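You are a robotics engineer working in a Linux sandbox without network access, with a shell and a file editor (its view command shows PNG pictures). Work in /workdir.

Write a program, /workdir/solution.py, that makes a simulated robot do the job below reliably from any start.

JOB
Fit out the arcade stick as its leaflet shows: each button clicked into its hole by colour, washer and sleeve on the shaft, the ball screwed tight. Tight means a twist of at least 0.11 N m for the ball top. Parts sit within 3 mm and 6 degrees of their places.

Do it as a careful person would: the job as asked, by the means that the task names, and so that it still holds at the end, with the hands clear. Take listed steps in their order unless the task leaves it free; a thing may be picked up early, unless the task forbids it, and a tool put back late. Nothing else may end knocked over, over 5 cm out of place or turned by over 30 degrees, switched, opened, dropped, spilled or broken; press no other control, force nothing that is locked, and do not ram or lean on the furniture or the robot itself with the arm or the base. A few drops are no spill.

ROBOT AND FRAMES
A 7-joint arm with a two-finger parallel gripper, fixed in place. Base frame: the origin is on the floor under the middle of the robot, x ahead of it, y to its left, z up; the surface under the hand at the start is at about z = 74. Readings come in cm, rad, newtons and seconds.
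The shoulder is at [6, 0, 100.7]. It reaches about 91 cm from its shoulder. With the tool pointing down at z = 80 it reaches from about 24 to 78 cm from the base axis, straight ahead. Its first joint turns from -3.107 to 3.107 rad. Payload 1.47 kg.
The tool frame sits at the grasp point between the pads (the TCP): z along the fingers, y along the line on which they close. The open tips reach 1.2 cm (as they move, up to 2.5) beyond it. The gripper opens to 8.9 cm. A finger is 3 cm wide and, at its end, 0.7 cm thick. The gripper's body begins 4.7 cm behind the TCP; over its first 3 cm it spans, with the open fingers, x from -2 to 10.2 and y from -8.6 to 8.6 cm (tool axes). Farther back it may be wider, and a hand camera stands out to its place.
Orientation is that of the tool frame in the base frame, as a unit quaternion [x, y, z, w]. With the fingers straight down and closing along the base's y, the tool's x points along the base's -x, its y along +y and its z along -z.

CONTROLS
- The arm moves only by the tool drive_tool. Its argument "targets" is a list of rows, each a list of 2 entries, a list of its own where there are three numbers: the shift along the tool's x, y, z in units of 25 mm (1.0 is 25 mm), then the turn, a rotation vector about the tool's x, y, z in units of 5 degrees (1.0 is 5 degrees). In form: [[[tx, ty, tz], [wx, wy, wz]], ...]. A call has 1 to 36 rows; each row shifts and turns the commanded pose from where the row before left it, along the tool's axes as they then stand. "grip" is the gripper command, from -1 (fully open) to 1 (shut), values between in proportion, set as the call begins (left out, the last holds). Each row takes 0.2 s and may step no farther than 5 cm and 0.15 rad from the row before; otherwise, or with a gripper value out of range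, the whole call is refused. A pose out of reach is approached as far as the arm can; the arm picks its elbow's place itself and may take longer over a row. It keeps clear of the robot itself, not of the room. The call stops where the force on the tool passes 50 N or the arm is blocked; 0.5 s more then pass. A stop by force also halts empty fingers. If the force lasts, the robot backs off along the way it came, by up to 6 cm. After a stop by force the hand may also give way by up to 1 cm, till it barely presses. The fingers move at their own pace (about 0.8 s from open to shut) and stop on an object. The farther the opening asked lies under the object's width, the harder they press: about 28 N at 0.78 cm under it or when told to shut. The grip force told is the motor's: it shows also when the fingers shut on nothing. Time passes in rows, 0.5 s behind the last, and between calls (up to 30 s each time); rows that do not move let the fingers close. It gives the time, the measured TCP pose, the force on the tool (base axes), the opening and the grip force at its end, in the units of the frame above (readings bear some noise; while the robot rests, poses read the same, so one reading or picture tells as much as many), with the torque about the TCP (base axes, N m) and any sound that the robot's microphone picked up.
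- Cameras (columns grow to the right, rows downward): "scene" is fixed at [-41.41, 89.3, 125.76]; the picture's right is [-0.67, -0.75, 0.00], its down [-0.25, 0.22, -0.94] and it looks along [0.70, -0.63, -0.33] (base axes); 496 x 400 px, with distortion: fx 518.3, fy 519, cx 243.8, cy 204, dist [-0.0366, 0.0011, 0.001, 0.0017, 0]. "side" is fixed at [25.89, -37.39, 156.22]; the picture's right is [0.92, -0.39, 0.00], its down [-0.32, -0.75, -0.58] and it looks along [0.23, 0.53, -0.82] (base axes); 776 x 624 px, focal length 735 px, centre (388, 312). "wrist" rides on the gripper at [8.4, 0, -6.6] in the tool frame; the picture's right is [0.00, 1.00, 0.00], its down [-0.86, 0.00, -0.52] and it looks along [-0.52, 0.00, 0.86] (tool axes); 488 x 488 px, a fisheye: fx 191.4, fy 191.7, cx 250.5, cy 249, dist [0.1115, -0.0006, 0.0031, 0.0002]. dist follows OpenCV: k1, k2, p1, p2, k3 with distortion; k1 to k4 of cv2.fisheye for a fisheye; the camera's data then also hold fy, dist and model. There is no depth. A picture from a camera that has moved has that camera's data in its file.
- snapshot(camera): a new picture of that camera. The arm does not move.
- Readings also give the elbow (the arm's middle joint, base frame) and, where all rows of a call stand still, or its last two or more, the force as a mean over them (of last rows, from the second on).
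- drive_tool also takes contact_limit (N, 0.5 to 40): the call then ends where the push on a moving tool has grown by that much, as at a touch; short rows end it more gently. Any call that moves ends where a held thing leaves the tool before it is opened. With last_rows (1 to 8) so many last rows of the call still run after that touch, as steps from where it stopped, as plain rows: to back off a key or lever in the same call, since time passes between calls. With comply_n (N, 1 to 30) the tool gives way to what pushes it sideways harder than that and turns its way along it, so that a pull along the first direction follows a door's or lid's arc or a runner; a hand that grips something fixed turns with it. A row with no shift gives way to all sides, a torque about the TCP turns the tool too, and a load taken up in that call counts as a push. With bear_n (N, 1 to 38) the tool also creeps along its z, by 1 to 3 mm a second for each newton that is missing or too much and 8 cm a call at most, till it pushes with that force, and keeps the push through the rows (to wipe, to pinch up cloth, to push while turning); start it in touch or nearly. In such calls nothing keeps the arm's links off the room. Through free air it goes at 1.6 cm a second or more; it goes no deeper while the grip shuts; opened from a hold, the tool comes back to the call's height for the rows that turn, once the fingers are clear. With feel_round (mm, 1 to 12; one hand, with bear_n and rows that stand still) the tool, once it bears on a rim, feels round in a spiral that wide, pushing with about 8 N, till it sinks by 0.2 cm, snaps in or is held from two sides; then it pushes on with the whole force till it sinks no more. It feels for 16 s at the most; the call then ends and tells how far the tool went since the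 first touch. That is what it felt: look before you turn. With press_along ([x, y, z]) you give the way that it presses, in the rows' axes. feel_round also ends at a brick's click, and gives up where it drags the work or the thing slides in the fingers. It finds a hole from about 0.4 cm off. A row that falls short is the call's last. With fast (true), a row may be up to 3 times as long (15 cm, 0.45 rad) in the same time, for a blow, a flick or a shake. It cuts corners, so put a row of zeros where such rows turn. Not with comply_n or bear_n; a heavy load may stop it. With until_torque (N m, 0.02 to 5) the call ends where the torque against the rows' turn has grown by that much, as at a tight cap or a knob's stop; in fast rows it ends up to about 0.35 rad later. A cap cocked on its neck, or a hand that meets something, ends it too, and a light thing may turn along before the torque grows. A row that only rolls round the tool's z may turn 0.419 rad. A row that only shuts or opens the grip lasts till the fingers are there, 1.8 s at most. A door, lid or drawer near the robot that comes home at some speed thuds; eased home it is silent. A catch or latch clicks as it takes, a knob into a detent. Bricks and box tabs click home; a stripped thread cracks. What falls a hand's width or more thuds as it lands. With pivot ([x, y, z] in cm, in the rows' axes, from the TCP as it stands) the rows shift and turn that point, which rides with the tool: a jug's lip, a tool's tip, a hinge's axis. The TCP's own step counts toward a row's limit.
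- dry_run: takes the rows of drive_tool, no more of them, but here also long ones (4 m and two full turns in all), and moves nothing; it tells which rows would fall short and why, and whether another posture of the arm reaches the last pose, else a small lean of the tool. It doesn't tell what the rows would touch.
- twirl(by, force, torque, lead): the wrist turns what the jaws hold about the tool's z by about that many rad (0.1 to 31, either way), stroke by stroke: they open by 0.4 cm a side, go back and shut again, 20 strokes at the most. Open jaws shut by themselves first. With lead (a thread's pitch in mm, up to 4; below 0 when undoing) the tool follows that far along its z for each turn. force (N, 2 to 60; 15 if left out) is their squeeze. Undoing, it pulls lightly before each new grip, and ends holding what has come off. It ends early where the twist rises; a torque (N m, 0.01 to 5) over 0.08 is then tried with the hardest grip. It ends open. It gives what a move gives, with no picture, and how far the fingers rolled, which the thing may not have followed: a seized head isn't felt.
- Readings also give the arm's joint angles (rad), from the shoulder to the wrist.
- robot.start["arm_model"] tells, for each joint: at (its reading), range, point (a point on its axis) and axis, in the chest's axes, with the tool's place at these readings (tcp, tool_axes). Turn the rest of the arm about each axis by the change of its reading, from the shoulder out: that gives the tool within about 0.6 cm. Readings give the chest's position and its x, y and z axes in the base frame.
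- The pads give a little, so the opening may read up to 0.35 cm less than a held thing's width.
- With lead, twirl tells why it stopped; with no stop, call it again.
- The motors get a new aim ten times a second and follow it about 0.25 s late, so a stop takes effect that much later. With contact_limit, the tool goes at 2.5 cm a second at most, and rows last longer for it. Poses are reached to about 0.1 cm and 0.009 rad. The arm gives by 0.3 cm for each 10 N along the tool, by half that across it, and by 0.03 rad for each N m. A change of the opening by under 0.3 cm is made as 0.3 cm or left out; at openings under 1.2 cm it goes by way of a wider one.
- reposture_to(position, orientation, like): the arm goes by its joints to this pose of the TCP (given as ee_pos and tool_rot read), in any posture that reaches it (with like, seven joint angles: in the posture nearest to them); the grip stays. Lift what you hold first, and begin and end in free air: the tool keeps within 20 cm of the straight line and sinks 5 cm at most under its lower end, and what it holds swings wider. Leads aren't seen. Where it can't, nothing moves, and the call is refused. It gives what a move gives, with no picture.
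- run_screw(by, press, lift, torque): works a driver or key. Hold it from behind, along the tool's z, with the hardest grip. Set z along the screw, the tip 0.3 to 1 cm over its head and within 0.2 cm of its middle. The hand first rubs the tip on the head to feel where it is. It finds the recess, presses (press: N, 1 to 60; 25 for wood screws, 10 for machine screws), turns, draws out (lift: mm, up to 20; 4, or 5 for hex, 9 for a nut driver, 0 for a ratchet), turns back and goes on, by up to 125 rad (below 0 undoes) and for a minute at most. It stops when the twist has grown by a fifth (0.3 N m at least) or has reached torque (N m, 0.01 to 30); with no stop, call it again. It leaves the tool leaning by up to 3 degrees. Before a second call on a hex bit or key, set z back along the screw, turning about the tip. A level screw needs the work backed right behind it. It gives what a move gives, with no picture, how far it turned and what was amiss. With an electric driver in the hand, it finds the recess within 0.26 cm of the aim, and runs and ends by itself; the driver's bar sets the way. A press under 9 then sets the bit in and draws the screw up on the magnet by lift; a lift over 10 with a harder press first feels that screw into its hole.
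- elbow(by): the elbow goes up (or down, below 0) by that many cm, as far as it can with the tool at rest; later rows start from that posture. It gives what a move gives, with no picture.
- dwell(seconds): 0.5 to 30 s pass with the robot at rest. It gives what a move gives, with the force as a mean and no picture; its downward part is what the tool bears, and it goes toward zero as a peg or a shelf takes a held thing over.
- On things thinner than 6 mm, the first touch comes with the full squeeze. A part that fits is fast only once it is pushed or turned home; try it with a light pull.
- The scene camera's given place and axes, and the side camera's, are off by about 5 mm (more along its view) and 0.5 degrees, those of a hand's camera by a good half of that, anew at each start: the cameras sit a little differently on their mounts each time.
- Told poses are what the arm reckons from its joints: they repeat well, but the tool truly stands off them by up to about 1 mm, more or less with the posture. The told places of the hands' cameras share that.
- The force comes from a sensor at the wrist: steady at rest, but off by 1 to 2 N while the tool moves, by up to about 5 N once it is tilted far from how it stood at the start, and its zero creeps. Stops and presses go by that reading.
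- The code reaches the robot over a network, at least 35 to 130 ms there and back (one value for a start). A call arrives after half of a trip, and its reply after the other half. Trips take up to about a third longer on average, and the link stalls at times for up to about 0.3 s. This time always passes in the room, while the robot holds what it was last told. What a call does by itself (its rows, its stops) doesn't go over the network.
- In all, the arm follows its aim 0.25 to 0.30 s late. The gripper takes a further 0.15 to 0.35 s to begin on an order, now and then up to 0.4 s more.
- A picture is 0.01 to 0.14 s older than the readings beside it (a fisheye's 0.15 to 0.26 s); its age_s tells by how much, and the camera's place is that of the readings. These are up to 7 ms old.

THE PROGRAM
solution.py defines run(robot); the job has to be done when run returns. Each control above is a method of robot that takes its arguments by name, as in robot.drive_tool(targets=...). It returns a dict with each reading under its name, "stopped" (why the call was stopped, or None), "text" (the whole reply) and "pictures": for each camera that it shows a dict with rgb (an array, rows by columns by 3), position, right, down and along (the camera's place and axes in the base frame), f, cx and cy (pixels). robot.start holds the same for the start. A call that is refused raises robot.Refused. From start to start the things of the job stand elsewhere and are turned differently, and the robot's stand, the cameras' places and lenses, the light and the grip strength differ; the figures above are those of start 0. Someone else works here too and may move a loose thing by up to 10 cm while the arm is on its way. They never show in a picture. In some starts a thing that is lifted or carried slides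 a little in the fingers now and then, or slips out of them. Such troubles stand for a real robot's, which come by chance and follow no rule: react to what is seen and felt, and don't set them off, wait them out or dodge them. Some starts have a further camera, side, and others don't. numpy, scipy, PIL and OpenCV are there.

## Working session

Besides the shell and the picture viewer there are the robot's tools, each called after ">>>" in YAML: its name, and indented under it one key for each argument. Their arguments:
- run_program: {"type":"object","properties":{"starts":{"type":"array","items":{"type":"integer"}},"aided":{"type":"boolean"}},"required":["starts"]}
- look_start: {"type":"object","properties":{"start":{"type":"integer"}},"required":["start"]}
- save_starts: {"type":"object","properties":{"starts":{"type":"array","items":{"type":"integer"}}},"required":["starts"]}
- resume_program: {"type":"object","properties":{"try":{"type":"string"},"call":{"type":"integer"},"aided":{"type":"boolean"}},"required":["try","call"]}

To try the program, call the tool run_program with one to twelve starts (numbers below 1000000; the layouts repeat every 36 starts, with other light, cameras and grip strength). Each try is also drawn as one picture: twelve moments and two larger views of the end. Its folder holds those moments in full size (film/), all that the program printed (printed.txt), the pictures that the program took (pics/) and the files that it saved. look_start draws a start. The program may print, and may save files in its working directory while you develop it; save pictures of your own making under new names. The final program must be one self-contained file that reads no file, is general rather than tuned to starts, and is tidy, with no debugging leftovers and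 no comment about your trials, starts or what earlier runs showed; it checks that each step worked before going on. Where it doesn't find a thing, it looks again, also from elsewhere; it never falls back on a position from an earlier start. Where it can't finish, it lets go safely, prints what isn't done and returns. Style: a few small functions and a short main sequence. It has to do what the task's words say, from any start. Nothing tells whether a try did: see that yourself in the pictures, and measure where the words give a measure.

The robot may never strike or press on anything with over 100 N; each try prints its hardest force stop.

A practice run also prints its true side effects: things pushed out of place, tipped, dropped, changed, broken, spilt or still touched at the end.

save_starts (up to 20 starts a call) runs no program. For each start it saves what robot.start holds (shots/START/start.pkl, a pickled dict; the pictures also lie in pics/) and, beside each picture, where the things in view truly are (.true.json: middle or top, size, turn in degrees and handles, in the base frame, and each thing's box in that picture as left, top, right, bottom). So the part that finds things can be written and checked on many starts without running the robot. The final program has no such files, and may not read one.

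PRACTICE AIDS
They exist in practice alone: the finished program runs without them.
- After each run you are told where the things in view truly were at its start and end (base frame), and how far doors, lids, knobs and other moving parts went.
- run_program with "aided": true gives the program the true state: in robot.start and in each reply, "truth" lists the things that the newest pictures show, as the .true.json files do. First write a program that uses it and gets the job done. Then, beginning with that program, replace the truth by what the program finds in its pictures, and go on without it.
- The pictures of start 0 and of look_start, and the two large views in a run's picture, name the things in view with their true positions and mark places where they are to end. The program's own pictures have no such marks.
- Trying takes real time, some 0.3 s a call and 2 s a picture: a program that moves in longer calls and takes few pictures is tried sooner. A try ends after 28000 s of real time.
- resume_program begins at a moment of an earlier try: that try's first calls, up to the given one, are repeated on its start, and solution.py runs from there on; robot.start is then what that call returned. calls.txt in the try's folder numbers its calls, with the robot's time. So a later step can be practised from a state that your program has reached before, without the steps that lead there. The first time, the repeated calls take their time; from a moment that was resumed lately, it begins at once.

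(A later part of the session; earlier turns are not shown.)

>>> run_program:
  starts: [47,48,49,50,51,52,53,55,56,57,58,59]

```text
start 47: the program ran to its end; ended at 829 s after 483 calls; force stops 0; side effects: none; picture: runs/030_start47/film.png
truly, at the start (base frame, cm): arcade stick case middle [51.3, 22.2, 78.7], turned -86.0 degrees; dust washer middle [49.2, 47.0, 75.3], turned -90.0 degrees; shaft sleeve middle [55.9, 42.6, 75.6], turned -80.0 degrees; red arcade button middle [49.2, -7.4, 75.8], turned -90.0 degrees; yellow arcade button middle [36.4, -0.6, 75.8], turned -90.0 degrees; green arcade button middle [42.8, -7.4, 75.8], turned -90.0 degrees; blue arcade button middle [55.6, -0.6, 75.8], turned -90.0 degrees; blue arcade button middle [36.4, -7.4, 75.8], turned -90.0 degrees; green arcade button middle [49.2, -0.6, 75.8], turned -90.0 degrees; red arcade button middle [42.8, -0.6, 75.8], turned -90.0 degrees; yellow arcade button middle [55.6, -7.4, 75.8], turned -90.0 degrees; small white button middle [36.4, 47.0, 75.8], turned -90.0 degrees; ball top middle [42.6, 47.0, 76.0], turned -90.0 degrees; lever tray middle [46.0, 47.0, 74.6], turned -90.0 degrees; button tray middle [46.0, -4.0, 74.5], turned -90.0 degrees
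truly, at the end (base frame, cm): arcade stick case middle [46.1, 22.0, 78.7], turned -84.0 degrees; dust washer middle [44.8, 31.1, 79.9], turned -99.0 degrees; shaft sleeve middle [44.8, 31.1, 81.2], turned -103.0 degrees; red arcade button middle [47.0, 22.9, 79.3], turned -56.0 degrees; yellow arcade button middle [44.9, 11.3, 79.3], turned -70.0 degrees; green arcade button middle [49.1, 15.5, 79.3], turned -66.0 degrees; blue arcade button middle [48.9, 11.7, 79.3], turned -72.0 degrees; blue arcade button middle [43.0, 22.5, 79.3], turned -45.0 degrees; green arcade button middle [44.8, 18.9, 79.3], turned -61.0 degrees; red arcade button middle [45.2, 15.1, 79.3], turned -65.0 degrees; yellow arcade button middle [48.8, 19.3, 79.3], turned -60.0 degrees; small white button middle [53.1, 24.5, 79.3], turned -112.0 degrees; ball top middle [44.8, 31.2, 84.1], turned -71.0 degrees; lever tray middle [46.0, 47.0, 74.6], turned -90.0 degrees; leaflet middle [77.4, 16.5, 87.3], turned -98.0 degrees; duster middle [70.5, 50.8, 76.1], its own corners [[67.3, 47.1, 74.1], [74.0, 41.9, 74.1], [65.4, 45.6, 74.1], [77.3, 54.4, 74.1]], 18% lying open
Trying again: the pictures of the case disagree.
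Trying again: the red button is not there at a closer look.
The arcade stick is fitted out.

start 48: the program ran to its end; ended at 720 s after 422 calls; force stops 0; side effects: none; picture: runs/030_start48/film.png
truly, at the start (base frame, cm): arcade stick case middle [24.9, 51.1, 78.7], turned -43.0 degrees; dust washer middle [8.6, 68.0, 75.3], turned -45.0 degrees; shaft sleeve middle [11.0, 72.0, 75.6], turned -134.0 degrees; red arcade button middle [48.7, 30.6, 75.8], turned -44.0 degrees; yellow arcade button middle [34.9, 26.1, 75.8], turned -44.0 degrees; green arcade button middle [44.3, 26.0, 75.8], turned -44.0 degrees; blue arcade button middle [48.3, 39.9, 75.8], turned -44.0 degrees; blue arcade button middle [39.8, 21.4, 75.8], turned -44.0 degrees; green arcade button middle [43.8, 35.3, 75.8], turned -44.0 degrees; red arcade button middle [39.4, 30.7, 75.8], turned -44.0 degrees; yellow arcade button middle [53.2, 35.1, 75.8], turned -44.0 degrees; small white button middle [-0.4, 59.0, 75.8], turned -45.0 degrees; ball top middle [4.0, 63.4, 76.0], turned -45.0 degrees; lever tray middle [6.4, 65.8, 74.6], turned -45.0 degrees
truly, at the end (base frame, cm): arcade stick case middle [24.9, 51.1, 78.7], turned -43.0 degrees; dust washer middle [17.8, 57.0, 79.9], turned -55.0 degrees; shaft sleeve middle [17.8, 57.1, 81.2], turned -158.0 degrees; red arcade button middle [28.8, 45.3, 79.3], turned -13.0 degrees; yellow arcade button middle [28.7, 50.8, 79.3], turned -21.0 degrees; green arcade button middle [26.0, 47.9, 79.3], turned -14.0 degrees; blue arcade button middle [33.9, 45.3, 79.3], turned -28.0 degrees; blue arcade button middle [22.3, 49.4, 79.3], turned -5.0 degrees; green arcade button middle [31.5, 48.3, 79.3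], turned -25.0 degrees; red arcade button middle [25.0, 52.4, 79.3], turned -16.0 degrees; yellow arcade button middle [31.2, 42.3, 79.3], turned -19.0 degrees; small white button middle [28.4, 57.6, 79.3], turned -71.0 degrees; ball top middle [17.8, 57.0, 84.1], turned 179.0 degrees; lever tray middle [6.4, 65.8, 74.6], turned -45.0 degrees; duster middle [21.1, 85.7, 76.1], its own corners [[21.4, 80.9, 74.1], [29.8, 81.9, 74.1], [21.1, 78.5, 74.1], [23.3, 93.1, 74.1]], 18% lying open; leaflet middle [52.8, 68.6, 87.3], turned -66.0 degrees
The arcade stick is fitted out.

start 49: the program ran to its end; ended at 776 s after 444 calls; force stops 0; side effects: none; picture: runs/030_start49/film.png
truly, at the start (base frame, cm): arcade stick case middle [33.7, 52.1, 78.7], turned -52.0 degrees; dust washer middle [15.7, 68.0, 75.3], turned -45.0 degrees; shaft sleeve middle [19.5, 76.2, 75.6], turned 29.0 degrees; red arcade button middle [54.7, 28.1, 75.8], turned -45.0 degrees; yellow arcade button middle [40.8, 24.0, 75.8], turned -45.0 degrees; green arcade button middle [50.2, 23.7, 75.8], turned -45.0 degrees; blue arcade button middle [54.5, 37.5, 75.8], turned -45.0 degrees; blue arcade button middle [45.6, 19.2, 75.8], turned -45.0 degrees; green arcade button middle [50.0, 33.0, 75.8], turned -45.0 degrees; red arcade button middle [45.4, 28.5, 75.8], turned -45.0 degrees; yellow arcade button middle [59.3, 32.6, 75.8], turned -45.0 degrees; small white button middle [6.6, 59.0, 75.8], turned -45.0 degrees; ball top middle [11.0, 63.4, 76.0], turned -45.0 degrees; lever tray middle [13.4, 65.8, 74.6], turned -45.0 degrees; button tray middle [50.1, 28.3, 74.5], turned -45.0 degrees; leaflet middle [57.3, 69.6, 87.3], turned -55.0 degrees
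truly, at the end (base frame, cm): arcade stick case middle [33.7, 52.1, 78.7], turned -52.0 degrees; dust washer middle [27.7, 59.0, 79.9], turned -57.0 degrees; shaft sleeve middle [27.7, 59.1, 81.2], turned 49.0 degrees; red arcade button middle [36.6, 45.7, 79.3], turned -24.0 degrees; yellow arcade button middle [38.5, 42.4, 79.3], turned -24.0 degrees; green arcade button middle [34.2, 48.7, 79.3], turned -13.0 degrees; blue arcade button middle [41.6, 44.8, 79.3], turned -30.0 degrees; blue arcade button middle [30.8, 50.8, 79.3], turned -7.0 degrees; green arcade button middle [39.7, 48.2, 79.3], turned -25.0 degrees; red arcade button middle [34.0, 53.3, 79.3], turned -16.0 degrees; yellow arcade button middle [37.4, 51.2, 79.3], turned -19.0 degrees; small white button middle [38.2, 57.9, 79.3], turned -77.0 degrees; ball top middle [27.7, 59.1, 84.1], turned -55.0 degrees; lever tray middle [13.4, 65.8, 74.6], turned -45.0 degrees; leaflet middle [57.3, 69.6, 87.3], turned -55.0 degrees; duster middle [28.1, 85.7, 76.1], its own corners [[28.5, 80.9, 74.1], [36.9, 81.9, 74.1], [28.2, 78.5, 74.1], [30.4, 93.1, 74.1]], 18% lying open
The arcade stick is fitted out.

start 50: the program ran to its end; ended at 729 s after 427 calls; force stops 0; side effects: none; picture: runs/030_start50/film.png
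truly, at the start (base frame, cm): arcade stick case middle [48.5, 22.9, 78.7], turned -87.0 degrees; dust washer middle [49.2, 47.0, 75.3], turned -90.0 degrees; shaft sleeve middle [53.3, 44.1, 75.6], turned 171.0 degrees; red arcade button middle [50.4, -7.5, 75.8], turned -91.0 degrees; yellow arcade button middle [37.7, -0.6, 75.8], turned -91.0 degrees; green arcade button middle [44.0, -7.5, 75.8], turned -91.0 degrees; blue arcade button middle [56.9, -0.8, 75.8], turned -91.0 degrees; blue arcade button middle [37.6, -7.4, 75.8], turned -91.0 degrees; green arcade button middle [50.5, -0.7, 75.8], turned -91.0 degrees; red arcade button middle [44.1, -0.7, 75.8], turned -91.0 degrees; yellow arcade button middle [56.8, -7.6, 75.8], turned -91.0 degrees; small white button middle [36.4, 47.0, 75.8], turned -90.0 degrees; ball top middle [42.6, 47.0, 76.0], turned -90.0 degrees; lever tray middle [46.0, 47.0, 74.6], turned -90.0 degrees
truly, at the end (base frame, cm): arcade stick case middle [48.4, 23.0, 78.7], turned -87.0 degrees; dust washer middle [47.6, 32.1, 79.9], turned -98.0 degrees; shaft sleeve middle [47.6, 32.1, 81.2], turned 46.0 degrees; red arcade button middle [49.4, 23.8, 79.3], turned -50.0 degrees; yellow arcade button middle [51.0, 20.1, 79.3], turned -67.0 degrees; green arcade button middle [47.0, 19.9, 79.3], turned -52.0 degrees; blue arcade button middle [50.7, 12.4, 79.3], turned -77.0 degrees; blue arcade button middle [45.4, 23.6, 79.3], turned -45.0 degrees; green arcade button middle [51.2, 16.3, 79.3], turned -71.0 degrees; red arcade button middle [47.2, 16.1, 79.3], turned -71.0 degrees; yellow arcade button middle [46.7, 12.3, 79.3], turned -64.0 degrees; small white button middle [55.6, 25.1, 79.3], turned -119.0 degrees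; ball top middle [47.6, 32.1, 84.1], turned 141.0 degrees; lever tray middle [46.0, 47.0, 74.6], turned -90.0 degrees; leaflet middle [78.5, 18.5, 87.3], turned -78.0 degrees; duster middle [70.5, 50.8, 76.1], its own corners [[67.3, 47.1, 74.1], [74.0, 41.9, 74.1], [65.4, 45.6, 74.1], [77.3, 54.4, 74.1]], 18% lying open
The arcade stick is fitted out.

start 51: the program ran to its end; ended at 751 s after 424 calls; force stops 0; side effects: none; picture: runs/030_start51/film.png
truly, at the start (base frame, cm): arcade stick case middle [32.2, 55.5, 78.7], turned -41.0 degrees; dust washer middle [12.2, 71.6, 75.3], turned -45.0 degrees; shaft sleeve middle [20.0, 74.2, 75.6], turned -150.0 degrees; red arcade button middle [51.2, 32.5, 75.8], turned -49.0 degrees; yellow arcade button middle [37.1, 29.1, 75.8], turned -49.0 degrees; green arcade button middle [46.4, 28.2, 75.8], turned -49.0 degrees; blue arcade button middle [51.5, 41.8, 75.8], turned -49.0 degrees; blue arcade button middle [41.6, 24.0, 75.8], turned -49.0 degrees; green arcade button middle [46.7, 37.6, 75.8], turned -49.0 degrees; red arcade button middle [41.9, 33.3, 75.8], turned -49.0 degrees; yellow arcade button middle [56.0, 36.7, 75.8], turned -49.0 degrees; small white button middle [3.1, 62.5, 75.8], turned -45.0 degrees; ball top middle [7.5, 66.9, 76.0], turned -45.0 degrees
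truly, at the end (base frame, cm): arcade stick case middle [32.2, 55.5, 78.7], turned -41.0 degrees; dust washer middle [25.1, 61.2, 79.9], turned -58.0 degrees; shaft sleeve middle [25.0, 61.2, 81.2], turned 175.0 degrees; red arcade button middle [32.3, 56.8, 79.3], turned -19.0 degrees; yellow arcade button middle [38.9, 47.0, 79.3], turned -39.0 degrees; green arcade button middle [33.5, 52.4, 79.3], turned -24.0 degrees; blue arcade button middle [41.5, 50.0, 79.3], turned -40.0 degrees; blue arcade button middle [29.7, 53.8, 79.3], turned -13.0 degrees; green arcade button middle [39.0, 52.9, 79.3], turned -35.0 degrees; red arcade button middle [36.4, 49.9, 79.3], turned -35.0 degrees; yellow arcade button middle [36.1, 55.4, 79.3], turned -24.0 degrees; small white button middle [35.6, 62.2, 79.3], turned -76.0 degrees; ball top middle [25.0, 61.2, 84.1], turned -64.0 degrees; lever tray middle [9.9, 69.3, 74.6], turned -45.0 degrees; leaflet middle [56.6, 66.1, 87.3], turned -45.0 degrees; duster middle [24.6, 89.3, 76.1], its own corners [[25.0, 84.4, 74.1], [33.3, 85.4, 74.1], [24.6, 82.1, 74.1], [26.8, 96.6, 74.1]], 18% lying open
The arcade stick is fitted out.

start 52: the program ran to its end; ended at 776 s after 443 calls; force stops 0; side effects: none; picture: runs/030_start52/film.png
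truly, at the start (base frame, cm): arcade stick case middle [51.5, 11.3, 78.7], turned -86.0 degrees; dust washer middle [49.2, 37.0, 75.3], turned -90.0 degrees; shaft sleeve middle [53.5, 40.1, 75.6], turned 12.0 degrees; red arcade button middle [51.7, -17.8, 75.8], turned -86.0 degrees; yellow arcade button middle [38.4, -11.9, 75.8], turned -86.0 degrees; green arcade button middle [45.3, -18.3, 75.8], turned -86.0 degrees; blue arcade button middle [57.6, -10.6, 75.8], turned -86.0 degrees; blue arcade button middle [38.9, -18.7, 75.8], turned -86.0 degrees; green arcade button middle [51.2, -11.0, 75.8], turned -86.0 degrees; red arcade button middle [44.8, -11.5, 75.8], turned -86.0 degrees; yellow arcade button middle [58.1, -17.3, 75.8], turned -86.0 degrees; small white button middle [36.4, 37.0, 75.8], turned -90.0 degrees; ball top middle [42.6, 37.0, 76.0], turned -90.0 degrees; battery cell middle [56.3, -34.4, 74.9], turned -90.0 degrees; button tray middle [48.3, -14.6, 74.5], turned -86.0 degrees; battery cell middle [60.3, -34.4, 74.9], turned -90.0 degrees
truly, at the end (base frame, cm): arcade stick case middle [51.5, 11.3, 78.7], turned -86.0 degrees; dust washer middle [50.4, 20.4, 79.9], turned -106.0 degrees; shaft sleeve middle [50.4, 20.4, 81.2], turned -7.0 degrees; red arcade button middle [52.4, 12.2, 79.3], turned -52.0 degrees; yellow arcade button middle [50.1, 0.6, 79.3], turned -58.0 degrees; green arcade button middle [50.1, 8.2, 79.3], turned -51.0 degrees; blue arcade button middle [54.1, 0.9, 79.3], turned -74.0 degrees; blue arcade button middle [48.4, 11.9, 79.3], turned -42.0 degrees; green arcade button middle [54.4, 4.7, 79.3], turned -65.0 degrees; red arcade button middle [50.4, 4.4, 79.3], turned -62.0 degrees; yellow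 arcade button middle [54.1, 8.5, 79.3], turned -59.0 degrees; small white button middle [58.5, 13.7, 79.3], turned -126.0 degrees; ball top middle [50.4, 20.4, 84.1], turned 121.0 degrees; lever tray middle [46.0, 37.0, 74.6], turned -90.0 degrees; duster middle [70.5, 40.8, 76.1], its own corners [[67.3, 37.1, 74.1], [74.0, 31.9, 74.1], [65.4, 35.6, 74.1], [77.3, 44.4, 74.1]], 18% lying open; leaflet middle [75.6, -4.4, 87.3], turned -92.0 degrees
The arcade stick is fitted out.

start 53: the program ran to its end; ended at 754 s after 441 calls; force stops 0; side effects: none; picture: runs/030_start53/film.png
truly, at the start (base frame, cm): arcade stick case middle [26.4, 59.4, 78.7], turned -48.0 degrees; dust washer middle [8.6, 75.1, 75.3], turned -45.0 degrees; shaft sleeve middle [14.4, 74.6, 75.6], turned -50.0 degrees; red arcade button middle [50.1, 36.8, 75.8], turned -42.0 degrees; yellow arcade button middle [36.5, 31.9, 75.8], turned -42.0 degrees; green arcade button middle [45.8, 32.1, 75.8], turned -42.0 degrees; blue arcade button middle [49.3, 46.1, 75.8], turned -42.0 degrees; blue arcade button middle [41.5, 27.3, 75.8], turned -42.0 degrees; green arcade button middle [45.1, 41.4, 75.8], turned -42.0 degrees; red arcade button middle [40.8, 36.6, 75.8], turned -42.0 degrees; yellow arcade button middle [54.4, 41.6, 75.8], turned -42.0 degrees; small white button middle [-0.4, 66.0, 75.8], turned -45.0 degrees; ball top middle [4.0, 70.4, 76.0], turned -45.0 degrees; button tray middle [45.4, 36.7, 74.5], turned -42.0 degrees
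truly, at the end (base frame, cm): arcade stick case middle [26.4, 59.4, 78.7], turned -48.0 degrees; dust washer middle [20.0, 66.0, 79.9], turned -50.0 degrees; shaft sleeve middle [20.0, 66.0, 81.2], turned -54.0 degrees; red arcade button middle [29.8, 53.3, 79.3], turned -20.0 degrees; yellow arcade button middle [30.2, 58.8, 79.3], turned -18.0 degrees; green arcade button middle [27.2, 56.1, 79.3], turned -14.0 degrees; blue arcade button middle [34.8, 52.7, 79.3], turned -25.0 degrees; blue arcade button middle [23.7, 58.0, 79.3], turned -4.0 degrees; green arcade button middle [32.7, 55.9, 79.3], turned -21.0 degrees; red arcade button middle [26.6, 60.7, 79.3], turned -14.0 degrees; yellow arcade button middle [31.8, 50.0, 79.3], turned -23.0 degrees; small white button middle [30.6, 65.5, 79.3], turned -70.0 degrees; ball top middle [20.0, 66.0, 84.1], turned 57.0 degrees; lever tray middle [6.4, 72.8, 74.6], turned -45.0 degrees; leaflet middle [47.2, 71.7, 87.3], turned -44.0 degrees; duster middle [21.1, 92.8, 76.1], its own corners [[21.4, 88.0, 74.1], [29.8, 89.0, 74.1], [21.1, 85.6, 74.1], [23.3, 100.2, 74.1]], 18% lying open
The arcade stick is fitted out.

start 55: the program ran to its end; ended at 1010 s after 591 calls; force stops 0; side effects: none; picture: runs/030_start55/film.png
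truly, at the start (base frame, cm): arcade stick case middle [50.8, 11.7, 78.7], turned -83.0 degrees; dust washer middle [45.1, 37.7, 75.3], turned -83.0 degrees; shaft sleeve middle [53.3, 39.7, 75.6], turned 107.0 degrees; red arcade button middle [48.4, -17.8, 75.8], turned -93.0 degrees; yellow arcade button middle [36.0, -10.4, 75.8], turned -93.0 degrees; green arcade button middle [42.0, -17.5, 75.8], turned -93.0 degrees; blue arcade button middle [55.1, -11.3, 75.8], turned -93.0 degrees; blue arcade button middle [35.7, -17.2, 75.8], turned -93.0 degrees; green arcade button middle [48.8, -11.0, 75.8], turned -93.0 degrees; red arcade button middle [42.4, -10.7, 75.8], turned -93.0 degrees; yellow arcade button middle [54.8, -18.1, 75.8], turned -93.0 degrees; small white button middle [32.4, 36.1, 75.8], turned -83.0 degrees; ball top middle [38.5, 36.9, 76.0], turned -83.0 degrees; lever tray middle [41.9, 37.3, 74.6], turned -83.0 degrees; duster middle [70.5, 40.8, 76.1], its own corners [[67.3, 37.1, 74.1], [74.0, 31.9, 74.1], [65.4, 35.6, 74.1], [77.3, 44.4, 74.1]], 18% lying open; leaflet middle [76.3, 1.8, 87.3], turned -84.0 degrees
truly, at the end (base frame, cm): arcade stick case middle [50.8, 11.7, 78.7], turned -83.0 degrees; dust washer middle [49.3, 20.8, 79.9], turned -100.0 degrees; shaft sleeve middle [49.2, 20.7, 81.2], turned 168.0 degrees; red arcade button middle [51.7, 12.6, 79.3], turned -55.0 degrees; yellow arcade button middle [50.0, 0.9, 79.3], turned -77.0 degrees; green arcade button middle [54.1, 5.2, 79.3], turned -62.0 degrees; blue arcade button middle [54.0, 1.4, 79.3], turned -75.0 degrees; blue arcade button middle [47.7, 12.1, 79.3], turned -49.0 degrees; green arcade button middle [49.6, 8.5, 79.3], turned -65.0 degrees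; red arcade button middle [50.1, 4.7, 79.3], turned -71.0 degrees; yellow arcade button middle [53.6, 9.0, 79.3], turned -65.0 degrees; small white button middle [57.7, 14.4, 79.3], turned -122.0 degrees; ball top middle [49.2, 20.7, 84.1], turned 131.0 degrees; lever tray middle [41.9, 37.3, 74.6], turned -83.0 degrees; leaflet middle [76.3, 1.8, 87.3], turned -84.0 degrees; duster middle [70.5, 40.8, 76.1], its own corners [[67.3, 37.1, 74.1], [74.0, 31.9, 74.1], [65.4, 35.6, 74.1], [77.3, 44.4, 74.1]], 18% lying open
Trying again: the red button is not there at a closer look.
Trying again: the yellow button was lost.
Trying again: the yellow button is not where it was.
The arcade stick is fitted out.

start 56: the program ran to its end; ended at 736 s after 428 calls; force stops 0; side effects: none; picture: runs/030_start56/film.png
truly, at the start (base frame, cm): arcade stick case middle [48.0, 16.9, 78.7], turned -99.0 degrees; dust washer middle [49.2, 42.0, 75.3], turned -90.0 degrees; shaft sleeve middle [53.8, 49.3, 74.6], turned -147.0 degrees; red arcade button middle [49.6, -14.1, 75.8], turned -86.0 degrees; yellow arcade button middle [36.4, -8.3, 75.8], turned -86.0 degrees; green arcade button middle [43.3, -14.6, 75.8], turned -86.0 degrees; blue arcade button middle [55.5, -6.8, 75.8], turned -86.0 degrees; blue arcade button middle [36.9, -15.0, 75.8], turned -86.0 degrees; green arcade button middle [49.1, -7.3, 75.8], turned -86.0 degrees; red arcade button middle [42.7, -7.8, 75.8], turned -86.0 degrees; yellow arcade button middle [56.0, -13.6, 75.8], turned -86.0 degrees; small white button middle [36.4, 42.0, 75.8], turned -90.0 degrees; ball top middle [42.6, 42.0, 76.0], turned -90.0 degrees; button tray middle [46.2, -10.9, 74.5],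 turned -86.0 degrees; battery cell middle [56.3, -29.4, 74.9], turned -90.0 degrees; leaflet middle [76.6, 13.2, 87.3], turned -90.0 degrees
truly, at the end (base frame, cm): arcade stick case middle [48.0, 16.9, 78.7], turned -99.0 degrees; dust washer middle [49.0, 26.1, 79.9], turned -117.0 degrees; shaft sleeve middle [49.0, 26.1, 81.2], turned -87.0 degrees; red arcade button middle [45.3, 10.5, 79.3], turned -53.0 degrees; yellow arcade button middle [49.9, 13.6, 79.3], turned -50.0 degrees; green arcade button middle [49.3, 9.8, 79.3], turned -54.0 degrees; blue arcade button middle [48.1, 6.2, 79.3], turned -71.0 degrees; blue arcade button middle [45.1, 18.2, 79.3], turned -37.0 degrees; green arcade button middle [45.9, 14.2, 79.3], turned -56.0 degrees; red arcade button middle [49.1, 17.6, 79.3], turned -46.0 degrees; yellow arcade button middle [44.1, 6.8, 79.3], turned -61.0 degrees; small white button middle [55.4, 17.6, 79.3], turned -127.0 degrees; ball top middle [49.0, 26.1, 84.1], turned 133.0 degrees; lever tray middle [46.0, 42.0, 74.6], turned -90.0 degrees; leaflet middle [76.6, 13.2, 87.3], turned -90.0 degrees; duster middle [70.5, 45.8, 76.1], its own corners [[67.3, 42.1, 74.1], [74.0, 36.9, 74.1], [65.4, 40.6, 74.1], [77.3, 49.4, 74.1]], 18% lying open
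The arcade stick is fitted out.

start 57: the program ran to its end; ended at 754 s after 423 calls; force stops 0; side effects: none; picture: runs/030_start57/film.png
truly, at the start (base frame, cm): arcade stick case middle [23.7, 58.1, 78.7], turned -48.0 degrees; dust washer middle [5.1, 71.6, 75.3], turned -45.0 degrees; shaft sleeve middle [10.9, 71.8, 75.6], turned 77.0 degrees; red arcade button middle [45.7, 34.4, 75.8], turned -42.0 degrees; yellow arcade button middle [32.1, 29.5, 75.8], turned -42.0 degrees; green arcade button middle [41.5, 29.7, 75.8], turned -42.0 degrees; blue arcade button middle [45.0, 43.8, 75.8], turned -42.0 degrees; blue arcade button middle [37.2, 24.9, 75.8], turned -42.0 degrees; green arcade button middle [40.7, 39.0, 75.8], turned -42.0 degrees; red arcade button middle [36.4, 34.2, 75.8], turned -42.0 degrees; yellow arcade button middle [50.0, 39.2, 75.8], turned -42.0 degrees; small white button middle [-4.0, 62.5, 75.8], turned -45.0 degrees; ball top middle [0.4, 66.9, 76.0], turned -45.0 degrees; button tray middle [41.1, 34.3, 74.5], turned -42.0 degrees; battery cell middle [60.6, 26.1, 74.9], turned -45.0 degrees; battery cell middle [63.4, 28.9, 74.9], turned -45.0 degrees
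truly, at the end (base frame, cm): arcade stick case middle [23.7, 58.1, 78.7], turned -48.0 degrees; dust washer middle [17.3, 64.7, 79.9], turned -55.0 degrees; shaft sleeve middle [17.3, 64.7, 81.2], turned 102.0 degrees; red arcade button middle [23.9, 59.4, 79.3], turned -9.0 degrees; yellow arcade button middle [29.1, 48.7, 79.3], turned -29.0 degrees; green arcade button middle [24.5, 54.8, 79.3], turned -8.0 degrees; blue arcade button middle [32.1, 51.4, 79.3], turned -29.0 degrees; blue arcade button middle [20.9, 56.7, 79.3], turned -2.0 degrees; green arcade button middle [30.0, 54.6, 79.3], turned -27.0 degrees; red arcade button middle [27.0, 52.0, 79.3], turned -26.0 degrees; yellow arcade button middle [27.5, 57.5, 79.3], turned -14.0 degrees; small white button middle [27.9, 64.2, 79.3], turned -69.0 degrees; ball top middle [17.3, 64.7, 84.1], turned -164.0 degrees; lever tray middle [2.8, 69.3, 74.6], turned -45.0 degrees; duster middle [17.5, 89.3, 76.1], its own corners [[17.9, 84.4, 74.1], [26.3, 85.4, 74.1], [17.6, 82.1, 74.1], [19.8, 96.6, 74.1]], 18% lying open; leaflet middle [48.1, 74.0, 87.3], turned -41.0 degrees
The arcade stick is fitted out.

start 58: the program ran to its end; ended at 806 s after 462 calls; force stops 0; side effects: none; picture: runs/030_start58/film.png
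truly, at the start (base frame, cm): arcade stick case middle [49.4, 28.4, 78.7], turned 97.0 degrees; dust washer middle [49.2, 52.0, 75.3], turned -90.0 degrees; shaft sleeve middle [56.1, 56.2, 75.6], turned 82.0 degrees; red arcade button middle [50.1, -3.2, 75.8], turned -87.0 degrees; yellow arcade button middle [36.9, 2.9, 75.8], turned -87.0 degrees; green arcade button middle [43.7, -3.5, 75.8], turned -87.0 degrees; blue arcade button middle [56.1, 3.9, 75.8], turned -87.0 degrees; blue arcade button middle [37.3, -3.9, 75.8], turned -87.0 degrees; green arcade button middle [49.7, 3.6, 75.8], turned -87.0 degrees; red arcade button middle [43.3, 3.3, 75.8], turned -87.0 degrees; yellow arcade button middle [56.5, -2.9, 75.8], turned -87.0 degrees; small white button middle [36.4, 52.0, 75.8], turned -90.0 degrees; ball top middle [42.6, 52.0, 76.0], turned -90.0 degrees; battery cell middle [56.3, -19.4, 74.9], turned -90.0 degrees; button tray middle [46.7, 0.0, 74.5], turned -87.0 degrees; battery cell middle [60.3, -19.4, 74.9], turned -90.0 degrees
truly, at the end (base frame, cm): arcade stick case middle [49.3, 28.4, 78.7], turned 97.0 degrees; dust washer middle [50.9, 19.3, 79.9], turned -118.0 degrees; shaft sleeve middle [50.9, 19.4, 81.2], turned 3.0 degrees; red arcade button middle [48.4, 27.5, 79.3], turned -50.0 degrees; yellow arcade button middle [50.2, 39.2, 79.3], turned -53.0 degrees; green arcade button middle [50.5, 31.6, 79.3], turned -43.0 degrees; blue arcade button middle [46.2, 38.7, 79.3], turned -51.0 degrees; blue arcade button middle [52.4, 28.0, 79.3], turned -46.0 degrees; green arcade button middle [46.1, 34.9, 79.3], turned -54.0 degrees; red arcade button middle [50.1, 35.4, 79.3], turned -47.0 degrees; yellow arcade button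 middle [46.6, 31.1, 79.3], turned -46.0 degrees; small white button middle [42.4, 25.8, 79.3], turned -112.0 degrees; ball top middle [50.9, 19.4, 84.1], turned 119.0 degrees; leaflet middle [76.0, 15.9, 87.3], turned -83.0 degrees; button tray middle [46.7, 0.0, 74.5], turned -87.0 degrees; lever tray middle [46.0, 52.0, 74.6], turned -90.0 degrees
Trying again: the red button is not there at a closer look.
The arcade stick is fitted out.

start 59: the program ran to its end; ended at 849 s after 503 calls; force stops 0; side effects: none; picture: runs/030_start59/film.png
truly, at the start (base frame, cm): arcade stick case middle [43.8, 17.9, 78.7], turned -103.0 degrees; dust washer middle [44.2, 42.0, 75.3], turned -90.0 degrees; shaft sleeve middle [48.1, 46.1, 75.6], turned 109.0 degrees; red arcade button middle [45.1, -13.4, 75.8], turned -83.0 degrees; yellow arcade button middle [31.5, -8.2, 75.8], turned -83.0 degrees; green arcade button middle [38.7, -14.2, 75.8], turned -83.0 degrees; blue arcade button middle [50.6, -5.9, 75.8], turned -83.0 degrees; blue arcade button middle [32.4, -15.0, 75.8], turned -83.0 degrees; green arcade button middle [44.2, -6.7, 75.8], turned -83.0 degrees; red arcade button middle [37.9, -7.5, 75.8], turned -83.0 degrees; yellow arcade button middle [51.4, -12.6, 75.8], turned -83.0 degrees; small white button middle [31.4, 42.0, 75.8], turned -90.0 degrees; ball top middle [37.6, 42.0, 76.0], turned -90.0 degrees; battery cell middle [51.3, -29.4, 74.9], turned -90.0 degrees; battery cell middle [55.3, -29.4, 74.9], turned -90.0 degrees; inner parts tray middle [56.5, -29.4, 74.4], turned -90.0 degrees
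truly, at the end (base frame, cm): arcade stick case middle [43.8, 17.9, 78.7], turned -102.0 degrees; dust washer middle [45.4, 27.0, 79.9], turned -104.0 degrees; shaft sleeve middle [45.4, 26.9, 81.2], turned 54.0 degrees; red arcade button middle [40.7, 11.6, 79.3], turned -45.0 degrees; yellow arcade button middle [45.5, 14.4, 79.3], turned -42.0 degrees; green arcade button middle [44.6, 10.7, 79.3], turned -41.0 degrees; blue arcade button middle [41.0, 19.3, 79.3], turned -47.0 degrees; blue arcade button middle [43.2, 7.1, 79.3], turned -57.0 degrees; green arcade button middle [41.5, 15.3, 79.3], turned -52.0 degrees; red arcade button middle [44.9, 18.4, 79.3], turned -46.0 degrees; yellow arcade button middle [39.3, 8.0, 79.3], turned -55.0 degrees; small white button middle [51.2, 18.1, 79.3], turned -127.0 degrees; ball top middle [45.3, 27.0, 84.1], turned 123.0 degrees; lever tray middle [41.0, 42.0, 74.6], turned -90.0 degrees; leaflet middle [71.0, 9.5, 87.3], turned -83.0 degrees; duster middle [65.5, 45.8, 76.1], its own corners [[62.3, 42.1, 74.1], [69.0, 36.8, 74.1], [60.4, 40.6, 74.1], [72.3, 49.4, 74.1]], 18% lying open
Trying again: the blue button is not there at a closer look.
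Trying again: the white button is not there at a closer look.
The arcade stick is fitted out.
```

View /workdir/runs/030_start55/film.png

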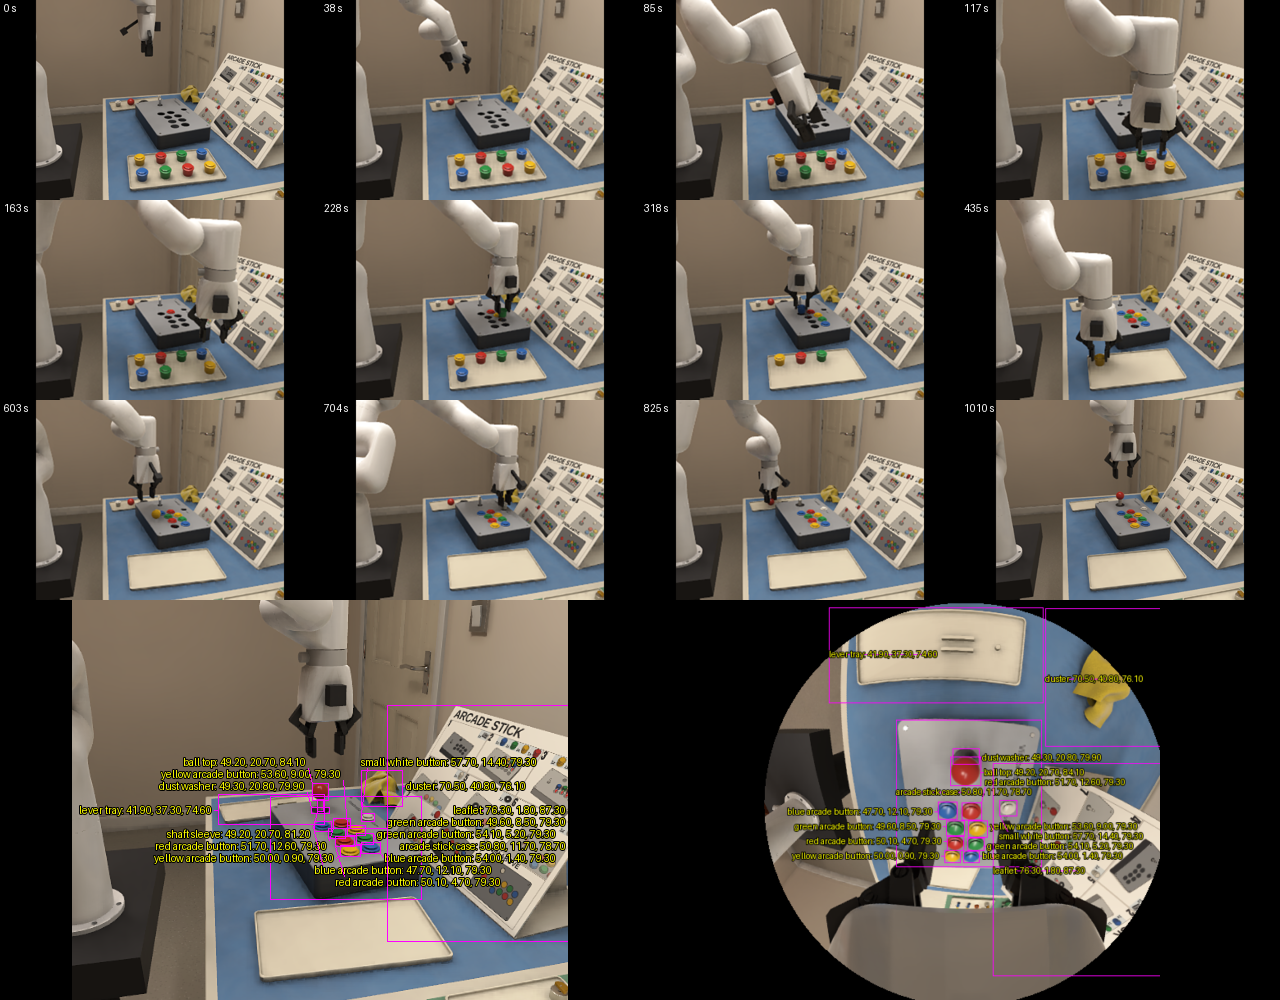

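```bash
cd /workdir; ls runs/030_start55 runs/030_start55/film; ls runs/030_start55/pics | head -5; grep -n -i -E "twirl" runs/030_start*/calls.txt | cut -c1-200; head -5 runs/030_start55/calls.txt | cut -c1-250
```

```text
runs/030_start55:
calls.txt
film
film.png
pics
printed.txt
solution.py

runs/030_start55/film:
00_0s.png
01_38s.png
02_85s.png
03_117s.png
04_163s.png
05_228s.png
06_318s.png
07_435s.png
08_603s.png
09_704s.png
10_825s.png
11_1010s.png
000_scene.json
000_scene.png
000_side.json
000_side.png
000_wrist.json
runs/030_start47/calls.txt:476:476 734.8 s twirl
runs/030_start47/calls.txt:477:477 799.1 s twirl
runs/030_start47/calls.txt:478:478 824.0 s twirl
runs/030_start48/calls.txt:415:415 615.7 s twirl
runs/030_start48/calls.txt:416:416 678.6 s twirl
runs/030_start48/calls.txt:417:417 714.5 s twirl
runs/030_start49/calls.txt:437:437 684.3 s twirl
runs/030_start49/calls.txt:438:438 747.6 s twirl
runs/030_start49/calls.txt:439:439 771.1 s twirl
runs/030_start50/calls.txt:420:420 635.9 s twirl
runs/030_start50/calls.txt:421:421 699.9 s twirl
runs/030_start50/calls.txt:422:422 723.6 s twirl
runs/030_start51/calls.txt:417:417 655.4 s twirl
runs/030_start51/calls.txt:418:418 721.6 s twirl
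runs/030_start51/calls.txt:419:419 745.4 s twirl
runs/030_start52/calls.txt:436:436 682.1 s twirl
runs/030_start52/calls.txt:437:437 747.6 s twirl
runs/030_start52/calls.txt:438:438 771.5 s twirl
runs/030_start53/calls.txt:434:434 662.5 s twirl
runs/030_start53/calls.txt:435:435 725.4 s twirl
runs/030_start53/calls.txt:436:436 749.1 s twirl
runs/030_start55/calls.txt:584:584 916.4 s twirl
runs/030_start55/calls.txt:585:585 980.4 s twirl
runs/030_start55/calls.txt:586:586 1004.4 s twirl
runs/030_start56/calls.txt:421:421 644.3 s twirl
runs/030_start56/calls.txt:422:422 707.4 s twirl
runs/030_start56/calls.txt:423:423 731.9 s twirl
runs/030_start57/calls.txt:416:416 662.0 s twirl
runs/030_start57/calls.txt:417:417 724.5 s twirl
runs/030_start57/calls.txt:418:418 748.0 s twirl
runs/030_start58/calls.txt:455:455 711.8 s twirl
runs/030_start58/calls.txt:456:456 776.7 s twirl
runs/030_start58/calls.txt:457:457 801.2 s twirl
runs/030_start59/calls.txt:496:496 754.5 s twirl
runs/030_start59/calls.txt:497:497 819.3 s twirl
runs/030_start59/calls.txt:498:498 843.9 s twirl
1 0.8 s drive_tool
2 0.9 s snapshot
3 1.9 s drive_tool
4 4.5 s drive_tool
5 5.4 s drive_tool
```

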